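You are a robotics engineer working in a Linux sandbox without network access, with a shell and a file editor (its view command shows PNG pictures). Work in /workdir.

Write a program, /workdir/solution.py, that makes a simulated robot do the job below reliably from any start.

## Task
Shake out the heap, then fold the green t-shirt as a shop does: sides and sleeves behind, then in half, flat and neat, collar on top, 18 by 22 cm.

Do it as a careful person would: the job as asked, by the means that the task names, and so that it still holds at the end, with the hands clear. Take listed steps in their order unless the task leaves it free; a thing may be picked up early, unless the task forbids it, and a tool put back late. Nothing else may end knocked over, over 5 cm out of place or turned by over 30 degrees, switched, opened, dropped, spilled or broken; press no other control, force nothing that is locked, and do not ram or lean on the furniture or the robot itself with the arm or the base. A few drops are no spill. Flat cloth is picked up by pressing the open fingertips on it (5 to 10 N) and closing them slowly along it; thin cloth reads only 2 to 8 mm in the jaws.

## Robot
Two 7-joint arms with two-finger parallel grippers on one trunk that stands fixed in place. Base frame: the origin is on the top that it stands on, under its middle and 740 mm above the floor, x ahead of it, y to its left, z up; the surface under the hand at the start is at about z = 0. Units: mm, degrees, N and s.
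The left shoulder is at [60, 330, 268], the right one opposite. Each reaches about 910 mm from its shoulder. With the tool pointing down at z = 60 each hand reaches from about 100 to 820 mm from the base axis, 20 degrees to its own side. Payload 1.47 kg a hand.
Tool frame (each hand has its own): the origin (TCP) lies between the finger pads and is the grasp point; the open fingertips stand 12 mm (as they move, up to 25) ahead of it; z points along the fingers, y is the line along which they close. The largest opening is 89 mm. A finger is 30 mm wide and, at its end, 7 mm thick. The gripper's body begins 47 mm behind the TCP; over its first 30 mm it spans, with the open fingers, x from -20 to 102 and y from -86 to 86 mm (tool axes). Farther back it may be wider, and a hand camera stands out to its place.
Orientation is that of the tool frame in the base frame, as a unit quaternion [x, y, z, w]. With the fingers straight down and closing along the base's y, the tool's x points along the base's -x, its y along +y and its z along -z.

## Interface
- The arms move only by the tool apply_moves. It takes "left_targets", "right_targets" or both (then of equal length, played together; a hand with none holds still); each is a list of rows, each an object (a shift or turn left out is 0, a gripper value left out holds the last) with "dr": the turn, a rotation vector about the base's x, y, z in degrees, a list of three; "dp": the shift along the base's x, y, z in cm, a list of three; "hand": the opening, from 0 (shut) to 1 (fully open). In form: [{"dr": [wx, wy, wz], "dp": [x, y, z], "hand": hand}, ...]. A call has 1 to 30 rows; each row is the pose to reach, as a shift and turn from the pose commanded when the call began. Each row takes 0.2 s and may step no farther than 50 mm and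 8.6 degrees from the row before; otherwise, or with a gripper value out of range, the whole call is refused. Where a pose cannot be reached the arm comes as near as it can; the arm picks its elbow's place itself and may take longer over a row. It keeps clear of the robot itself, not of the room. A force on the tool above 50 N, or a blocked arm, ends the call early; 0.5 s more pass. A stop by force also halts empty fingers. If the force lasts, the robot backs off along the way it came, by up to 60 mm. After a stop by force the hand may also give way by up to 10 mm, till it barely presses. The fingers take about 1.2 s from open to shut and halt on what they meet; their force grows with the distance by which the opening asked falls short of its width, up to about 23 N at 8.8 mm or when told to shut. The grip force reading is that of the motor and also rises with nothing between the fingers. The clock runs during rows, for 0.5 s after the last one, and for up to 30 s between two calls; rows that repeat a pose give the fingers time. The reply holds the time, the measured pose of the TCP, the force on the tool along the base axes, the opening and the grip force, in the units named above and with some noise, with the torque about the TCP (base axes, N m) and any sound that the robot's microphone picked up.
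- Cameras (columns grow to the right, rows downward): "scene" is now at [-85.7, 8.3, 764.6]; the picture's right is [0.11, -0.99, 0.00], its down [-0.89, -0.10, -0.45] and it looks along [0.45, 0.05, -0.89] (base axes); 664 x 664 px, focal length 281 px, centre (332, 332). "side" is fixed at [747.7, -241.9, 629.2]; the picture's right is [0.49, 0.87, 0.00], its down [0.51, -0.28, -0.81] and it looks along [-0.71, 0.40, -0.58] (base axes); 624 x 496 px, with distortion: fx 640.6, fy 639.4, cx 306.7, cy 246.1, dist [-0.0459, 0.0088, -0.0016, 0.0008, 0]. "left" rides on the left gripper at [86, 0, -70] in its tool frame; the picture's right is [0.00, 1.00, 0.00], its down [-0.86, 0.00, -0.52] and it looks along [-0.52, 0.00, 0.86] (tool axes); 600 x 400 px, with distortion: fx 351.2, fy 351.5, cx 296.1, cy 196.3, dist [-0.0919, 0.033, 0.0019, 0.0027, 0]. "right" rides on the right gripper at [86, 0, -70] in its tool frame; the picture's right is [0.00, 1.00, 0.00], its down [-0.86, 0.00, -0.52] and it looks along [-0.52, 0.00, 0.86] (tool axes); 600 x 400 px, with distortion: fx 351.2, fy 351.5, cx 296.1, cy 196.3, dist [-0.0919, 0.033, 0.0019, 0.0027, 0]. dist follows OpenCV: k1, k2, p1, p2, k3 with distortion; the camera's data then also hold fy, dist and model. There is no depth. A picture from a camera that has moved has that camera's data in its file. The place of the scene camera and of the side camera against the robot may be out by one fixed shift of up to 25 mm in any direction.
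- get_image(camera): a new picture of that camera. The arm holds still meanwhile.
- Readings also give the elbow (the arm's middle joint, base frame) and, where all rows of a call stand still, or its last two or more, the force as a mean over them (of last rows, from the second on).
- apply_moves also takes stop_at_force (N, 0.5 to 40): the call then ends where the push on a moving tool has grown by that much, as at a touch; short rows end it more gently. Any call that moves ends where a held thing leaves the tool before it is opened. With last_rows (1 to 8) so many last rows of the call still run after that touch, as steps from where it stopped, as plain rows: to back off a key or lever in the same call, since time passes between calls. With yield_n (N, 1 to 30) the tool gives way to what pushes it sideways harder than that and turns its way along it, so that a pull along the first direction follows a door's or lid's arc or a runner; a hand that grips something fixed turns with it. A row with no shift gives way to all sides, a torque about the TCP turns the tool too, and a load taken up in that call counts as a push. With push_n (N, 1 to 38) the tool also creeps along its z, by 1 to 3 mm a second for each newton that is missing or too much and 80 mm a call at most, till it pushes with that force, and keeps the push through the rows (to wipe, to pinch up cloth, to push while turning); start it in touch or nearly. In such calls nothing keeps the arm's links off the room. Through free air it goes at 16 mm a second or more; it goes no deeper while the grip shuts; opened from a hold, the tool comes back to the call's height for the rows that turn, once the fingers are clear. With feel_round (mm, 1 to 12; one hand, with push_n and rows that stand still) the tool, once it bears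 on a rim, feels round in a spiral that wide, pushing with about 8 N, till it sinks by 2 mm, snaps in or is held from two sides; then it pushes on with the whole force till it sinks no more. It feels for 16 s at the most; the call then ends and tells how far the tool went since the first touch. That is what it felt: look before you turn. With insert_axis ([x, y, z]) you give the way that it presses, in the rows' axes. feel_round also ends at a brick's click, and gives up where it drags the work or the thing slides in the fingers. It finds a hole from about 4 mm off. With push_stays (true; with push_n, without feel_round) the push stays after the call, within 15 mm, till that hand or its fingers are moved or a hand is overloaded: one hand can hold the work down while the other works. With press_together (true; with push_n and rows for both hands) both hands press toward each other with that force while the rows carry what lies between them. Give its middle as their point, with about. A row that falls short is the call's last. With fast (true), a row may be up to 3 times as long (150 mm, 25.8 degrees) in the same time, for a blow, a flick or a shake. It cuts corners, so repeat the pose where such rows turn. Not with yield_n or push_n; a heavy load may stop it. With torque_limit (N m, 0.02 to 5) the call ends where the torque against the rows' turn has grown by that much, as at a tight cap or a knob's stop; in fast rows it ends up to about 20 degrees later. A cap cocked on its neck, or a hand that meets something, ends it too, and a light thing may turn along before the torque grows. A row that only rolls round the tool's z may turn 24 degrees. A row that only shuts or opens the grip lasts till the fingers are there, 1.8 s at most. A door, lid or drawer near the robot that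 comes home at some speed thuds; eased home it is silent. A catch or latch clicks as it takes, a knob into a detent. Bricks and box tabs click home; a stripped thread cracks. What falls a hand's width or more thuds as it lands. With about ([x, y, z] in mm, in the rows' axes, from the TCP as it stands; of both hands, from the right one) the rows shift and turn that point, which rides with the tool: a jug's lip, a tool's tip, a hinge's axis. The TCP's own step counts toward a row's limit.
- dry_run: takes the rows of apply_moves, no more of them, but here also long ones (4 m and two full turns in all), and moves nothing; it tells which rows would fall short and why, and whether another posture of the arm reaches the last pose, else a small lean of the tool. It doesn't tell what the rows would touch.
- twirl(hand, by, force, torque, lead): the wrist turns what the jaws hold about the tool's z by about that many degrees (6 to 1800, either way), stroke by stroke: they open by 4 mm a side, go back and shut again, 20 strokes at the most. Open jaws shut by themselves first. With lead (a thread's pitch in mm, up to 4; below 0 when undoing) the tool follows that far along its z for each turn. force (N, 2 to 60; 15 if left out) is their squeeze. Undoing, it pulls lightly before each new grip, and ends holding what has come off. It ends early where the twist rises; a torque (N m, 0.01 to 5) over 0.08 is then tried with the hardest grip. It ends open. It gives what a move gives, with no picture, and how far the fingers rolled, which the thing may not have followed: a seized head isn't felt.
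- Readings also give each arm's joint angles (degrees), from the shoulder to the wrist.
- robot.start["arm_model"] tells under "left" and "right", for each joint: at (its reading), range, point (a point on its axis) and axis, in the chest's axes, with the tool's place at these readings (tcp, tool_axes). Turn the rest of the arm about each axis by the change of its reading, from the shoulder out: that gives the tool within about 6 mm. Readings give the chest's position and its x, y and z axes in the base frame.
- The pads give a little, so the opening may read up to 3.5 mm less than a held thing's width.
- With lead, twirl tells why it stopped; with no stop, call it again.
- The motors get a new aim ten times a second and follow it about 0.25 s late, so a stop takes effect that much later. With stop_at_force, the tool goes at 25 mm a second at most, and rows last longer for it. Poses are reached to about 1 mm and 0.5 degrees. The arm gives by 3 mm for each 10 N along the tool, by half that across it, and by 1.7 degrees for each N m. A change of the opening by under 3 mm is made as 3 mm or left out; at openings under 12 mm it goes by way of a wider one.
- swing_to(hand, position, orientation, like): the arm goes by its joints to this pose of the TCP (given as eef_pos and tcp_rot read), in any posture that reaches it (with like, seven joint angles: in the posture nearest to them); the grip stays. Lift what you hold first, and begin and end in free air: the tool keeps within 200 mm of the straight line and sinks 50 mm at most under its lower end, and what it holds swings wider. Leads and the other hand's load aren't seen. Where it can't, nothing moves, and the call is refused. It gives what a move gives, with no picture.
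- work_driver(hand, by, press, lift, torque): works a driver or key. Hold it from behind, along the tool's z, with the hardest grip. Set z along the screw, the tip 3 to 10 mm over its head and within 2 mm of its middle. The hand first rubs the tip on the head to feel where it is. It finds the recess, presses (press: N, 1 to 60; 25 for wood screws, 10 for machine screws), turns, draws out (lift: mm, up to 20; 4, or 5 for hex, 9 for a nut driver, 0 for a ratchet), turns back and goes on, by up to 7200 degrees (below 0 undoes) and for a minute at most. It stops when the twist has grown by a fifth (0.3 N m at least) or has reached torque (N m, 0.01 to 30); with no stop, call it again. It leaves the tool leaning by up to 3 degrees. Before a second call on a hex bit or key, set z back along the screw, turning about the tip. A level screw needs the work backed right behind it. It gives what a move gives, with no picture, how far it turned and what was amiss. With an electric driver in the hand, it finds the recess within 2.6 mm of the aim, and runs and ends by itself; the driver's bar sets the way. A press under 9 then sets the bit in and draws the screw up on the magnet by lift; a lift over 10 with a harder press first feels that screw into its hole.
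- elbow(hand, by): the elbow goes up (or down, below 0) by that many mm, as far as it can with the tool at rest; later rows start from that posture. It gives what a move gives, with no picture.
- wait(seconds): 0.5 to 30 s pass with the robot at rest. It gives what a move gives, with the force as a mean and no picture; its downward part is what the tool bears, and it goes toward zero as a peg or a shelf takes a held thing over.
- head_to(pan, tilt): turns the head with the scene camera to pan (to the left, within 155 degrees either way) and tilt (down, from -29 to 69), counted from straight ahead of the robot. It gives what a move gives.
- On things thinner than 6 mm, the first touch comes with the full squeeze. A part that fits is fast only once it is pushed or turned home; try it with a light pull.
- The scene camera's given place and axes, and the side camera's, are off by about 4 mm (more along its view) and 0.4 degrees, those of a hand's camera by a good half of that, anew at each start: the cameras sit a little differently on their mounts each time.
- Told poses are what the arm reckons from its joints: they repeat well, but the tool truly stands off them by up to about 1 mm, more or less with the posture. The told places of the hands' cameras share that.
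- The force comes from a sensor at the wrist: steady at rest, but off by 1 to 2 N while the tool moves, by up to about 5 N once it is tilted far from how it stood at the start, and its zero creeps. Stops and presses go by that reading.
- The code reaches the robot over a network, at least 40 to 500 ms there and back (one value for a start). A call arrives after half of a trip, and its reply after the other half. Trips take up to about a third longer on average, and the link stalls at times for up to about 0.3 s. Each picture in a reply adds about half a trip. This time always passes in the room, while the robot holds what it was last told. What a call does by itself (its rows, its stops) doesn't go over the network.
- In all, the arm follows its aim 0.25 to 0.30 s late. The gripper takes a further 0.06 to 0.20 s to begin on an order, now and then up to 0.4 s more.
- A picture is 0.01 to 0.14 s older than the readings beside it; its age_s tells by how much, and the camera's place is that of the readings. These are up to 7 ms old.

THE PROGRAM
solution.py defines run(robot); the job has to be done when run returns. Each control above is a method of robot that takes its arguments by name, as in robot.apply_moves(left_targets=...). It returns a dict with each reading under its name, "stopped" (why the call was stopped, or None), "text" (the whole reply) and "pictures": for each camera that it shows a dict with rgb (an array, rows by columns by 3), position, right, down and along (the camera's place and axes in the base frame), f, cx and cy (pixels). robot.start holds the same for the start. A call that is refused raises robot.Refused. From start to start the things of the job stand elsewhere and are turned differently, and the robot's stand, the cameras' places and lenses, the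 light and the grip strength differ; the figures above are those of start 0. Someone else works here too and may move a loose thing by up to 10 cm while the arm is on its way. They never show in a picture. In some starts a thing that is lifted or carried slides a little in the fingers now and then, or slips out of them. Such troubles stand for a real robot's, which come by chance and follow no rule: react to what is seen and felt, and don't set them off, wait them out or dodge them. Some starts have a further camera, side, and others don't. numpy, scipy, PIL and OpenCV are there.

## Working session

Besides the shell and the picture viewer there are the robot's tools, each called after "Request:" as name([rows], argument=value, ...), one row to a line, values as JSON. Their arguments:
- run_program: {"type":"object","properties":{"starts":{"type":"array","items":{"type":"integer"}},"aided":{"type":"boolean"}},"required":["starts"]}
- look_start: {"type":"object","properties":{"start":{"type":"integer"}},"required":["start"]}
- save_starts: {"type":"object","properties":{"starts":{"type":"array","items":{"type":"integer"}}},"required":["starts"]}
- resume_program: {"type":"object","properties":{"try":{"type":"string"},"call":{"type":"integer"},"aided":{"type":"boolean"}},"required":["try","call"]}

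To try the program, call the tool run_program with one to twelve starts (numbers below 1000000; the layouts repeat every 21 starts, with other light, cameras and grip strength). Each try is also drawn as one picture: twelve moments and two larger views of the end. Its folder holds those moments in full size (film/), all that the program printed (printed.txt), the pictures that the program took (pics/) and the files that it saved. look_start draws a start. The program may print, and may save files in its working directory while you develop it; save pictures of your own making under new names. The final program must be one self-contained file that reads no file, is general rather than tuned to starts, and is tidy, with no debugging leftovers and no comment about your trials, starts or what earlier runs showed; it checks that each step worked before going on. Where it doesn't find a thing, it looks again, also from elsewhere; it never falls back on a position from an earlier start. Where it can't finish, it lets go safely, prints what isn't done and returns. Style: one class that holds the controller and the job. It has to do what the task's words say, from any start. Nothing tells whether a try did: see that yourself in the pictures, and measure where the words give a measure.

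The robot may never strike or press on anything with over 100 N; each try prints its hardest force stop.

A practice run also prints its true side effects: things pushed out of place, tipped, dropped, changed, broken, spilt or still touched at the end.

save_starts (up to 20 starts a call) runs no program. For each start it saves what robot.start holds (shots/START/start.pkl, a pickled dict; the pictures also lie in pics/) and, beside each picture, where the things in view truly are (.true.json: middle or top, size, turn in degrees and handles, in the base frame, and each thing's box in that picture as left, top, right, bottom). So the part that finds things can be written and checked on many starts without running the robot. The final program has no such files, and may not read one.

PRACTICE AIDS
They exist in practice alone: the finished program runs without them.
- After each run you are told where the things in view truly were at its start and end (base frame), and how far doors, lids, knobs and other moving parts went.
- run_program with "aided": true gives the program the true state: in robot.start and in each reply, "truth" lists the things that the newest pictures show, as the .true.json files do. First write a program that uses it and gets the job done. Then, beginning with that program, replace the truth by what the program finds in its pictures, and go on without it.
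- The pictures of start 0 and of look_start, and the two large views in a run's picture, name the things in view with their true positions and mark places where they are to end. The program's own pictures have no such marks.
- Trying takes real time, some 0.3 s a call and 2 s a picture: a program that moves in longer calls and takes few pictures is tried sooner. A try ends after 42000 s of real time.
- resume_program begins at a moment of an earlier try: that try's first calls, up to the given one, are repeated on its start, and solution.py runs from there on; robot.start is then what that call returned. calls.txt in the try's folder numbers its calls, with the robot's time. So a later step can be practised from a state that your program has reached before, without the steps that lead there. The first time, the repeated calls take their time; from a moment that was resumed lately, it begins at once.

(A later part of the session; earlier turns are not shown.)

View /workdir/v/a.png

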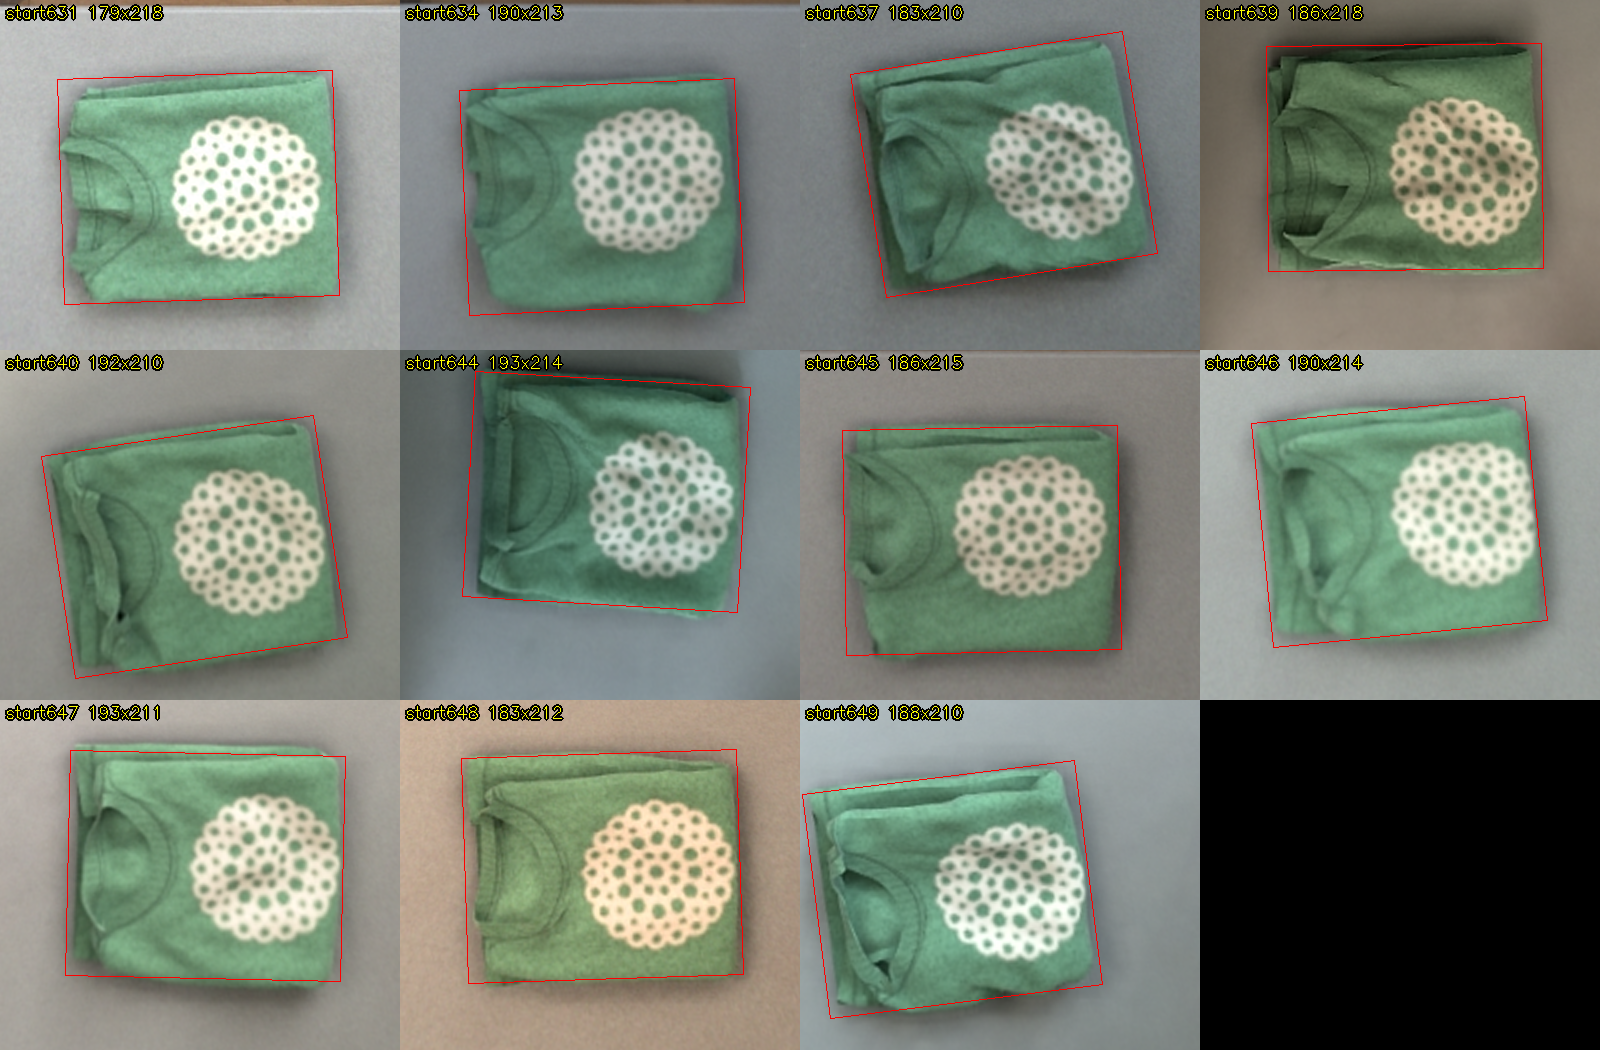

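View /workdir/runs/017_start633/film.png

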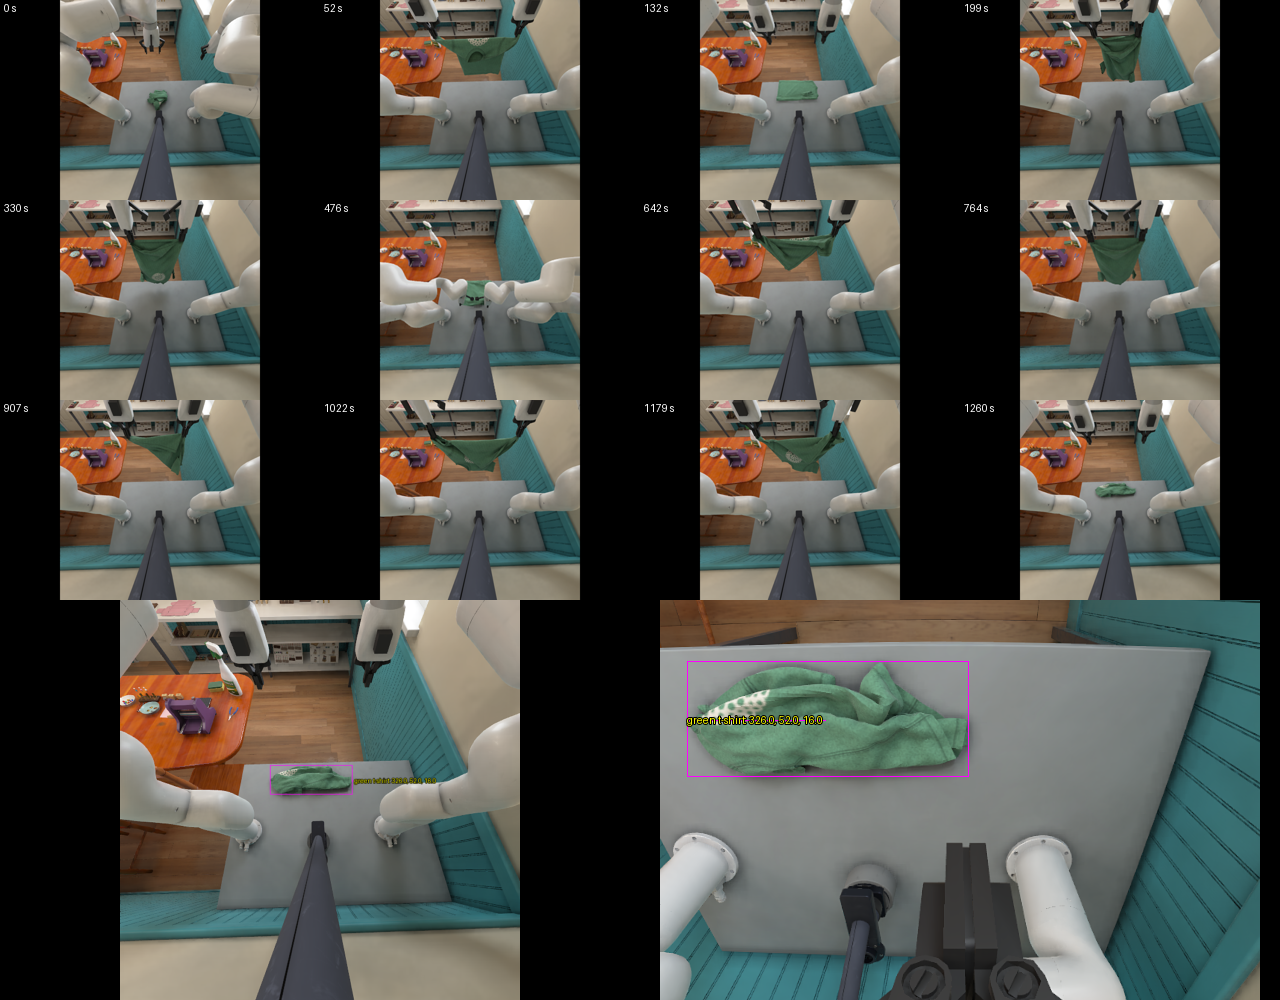

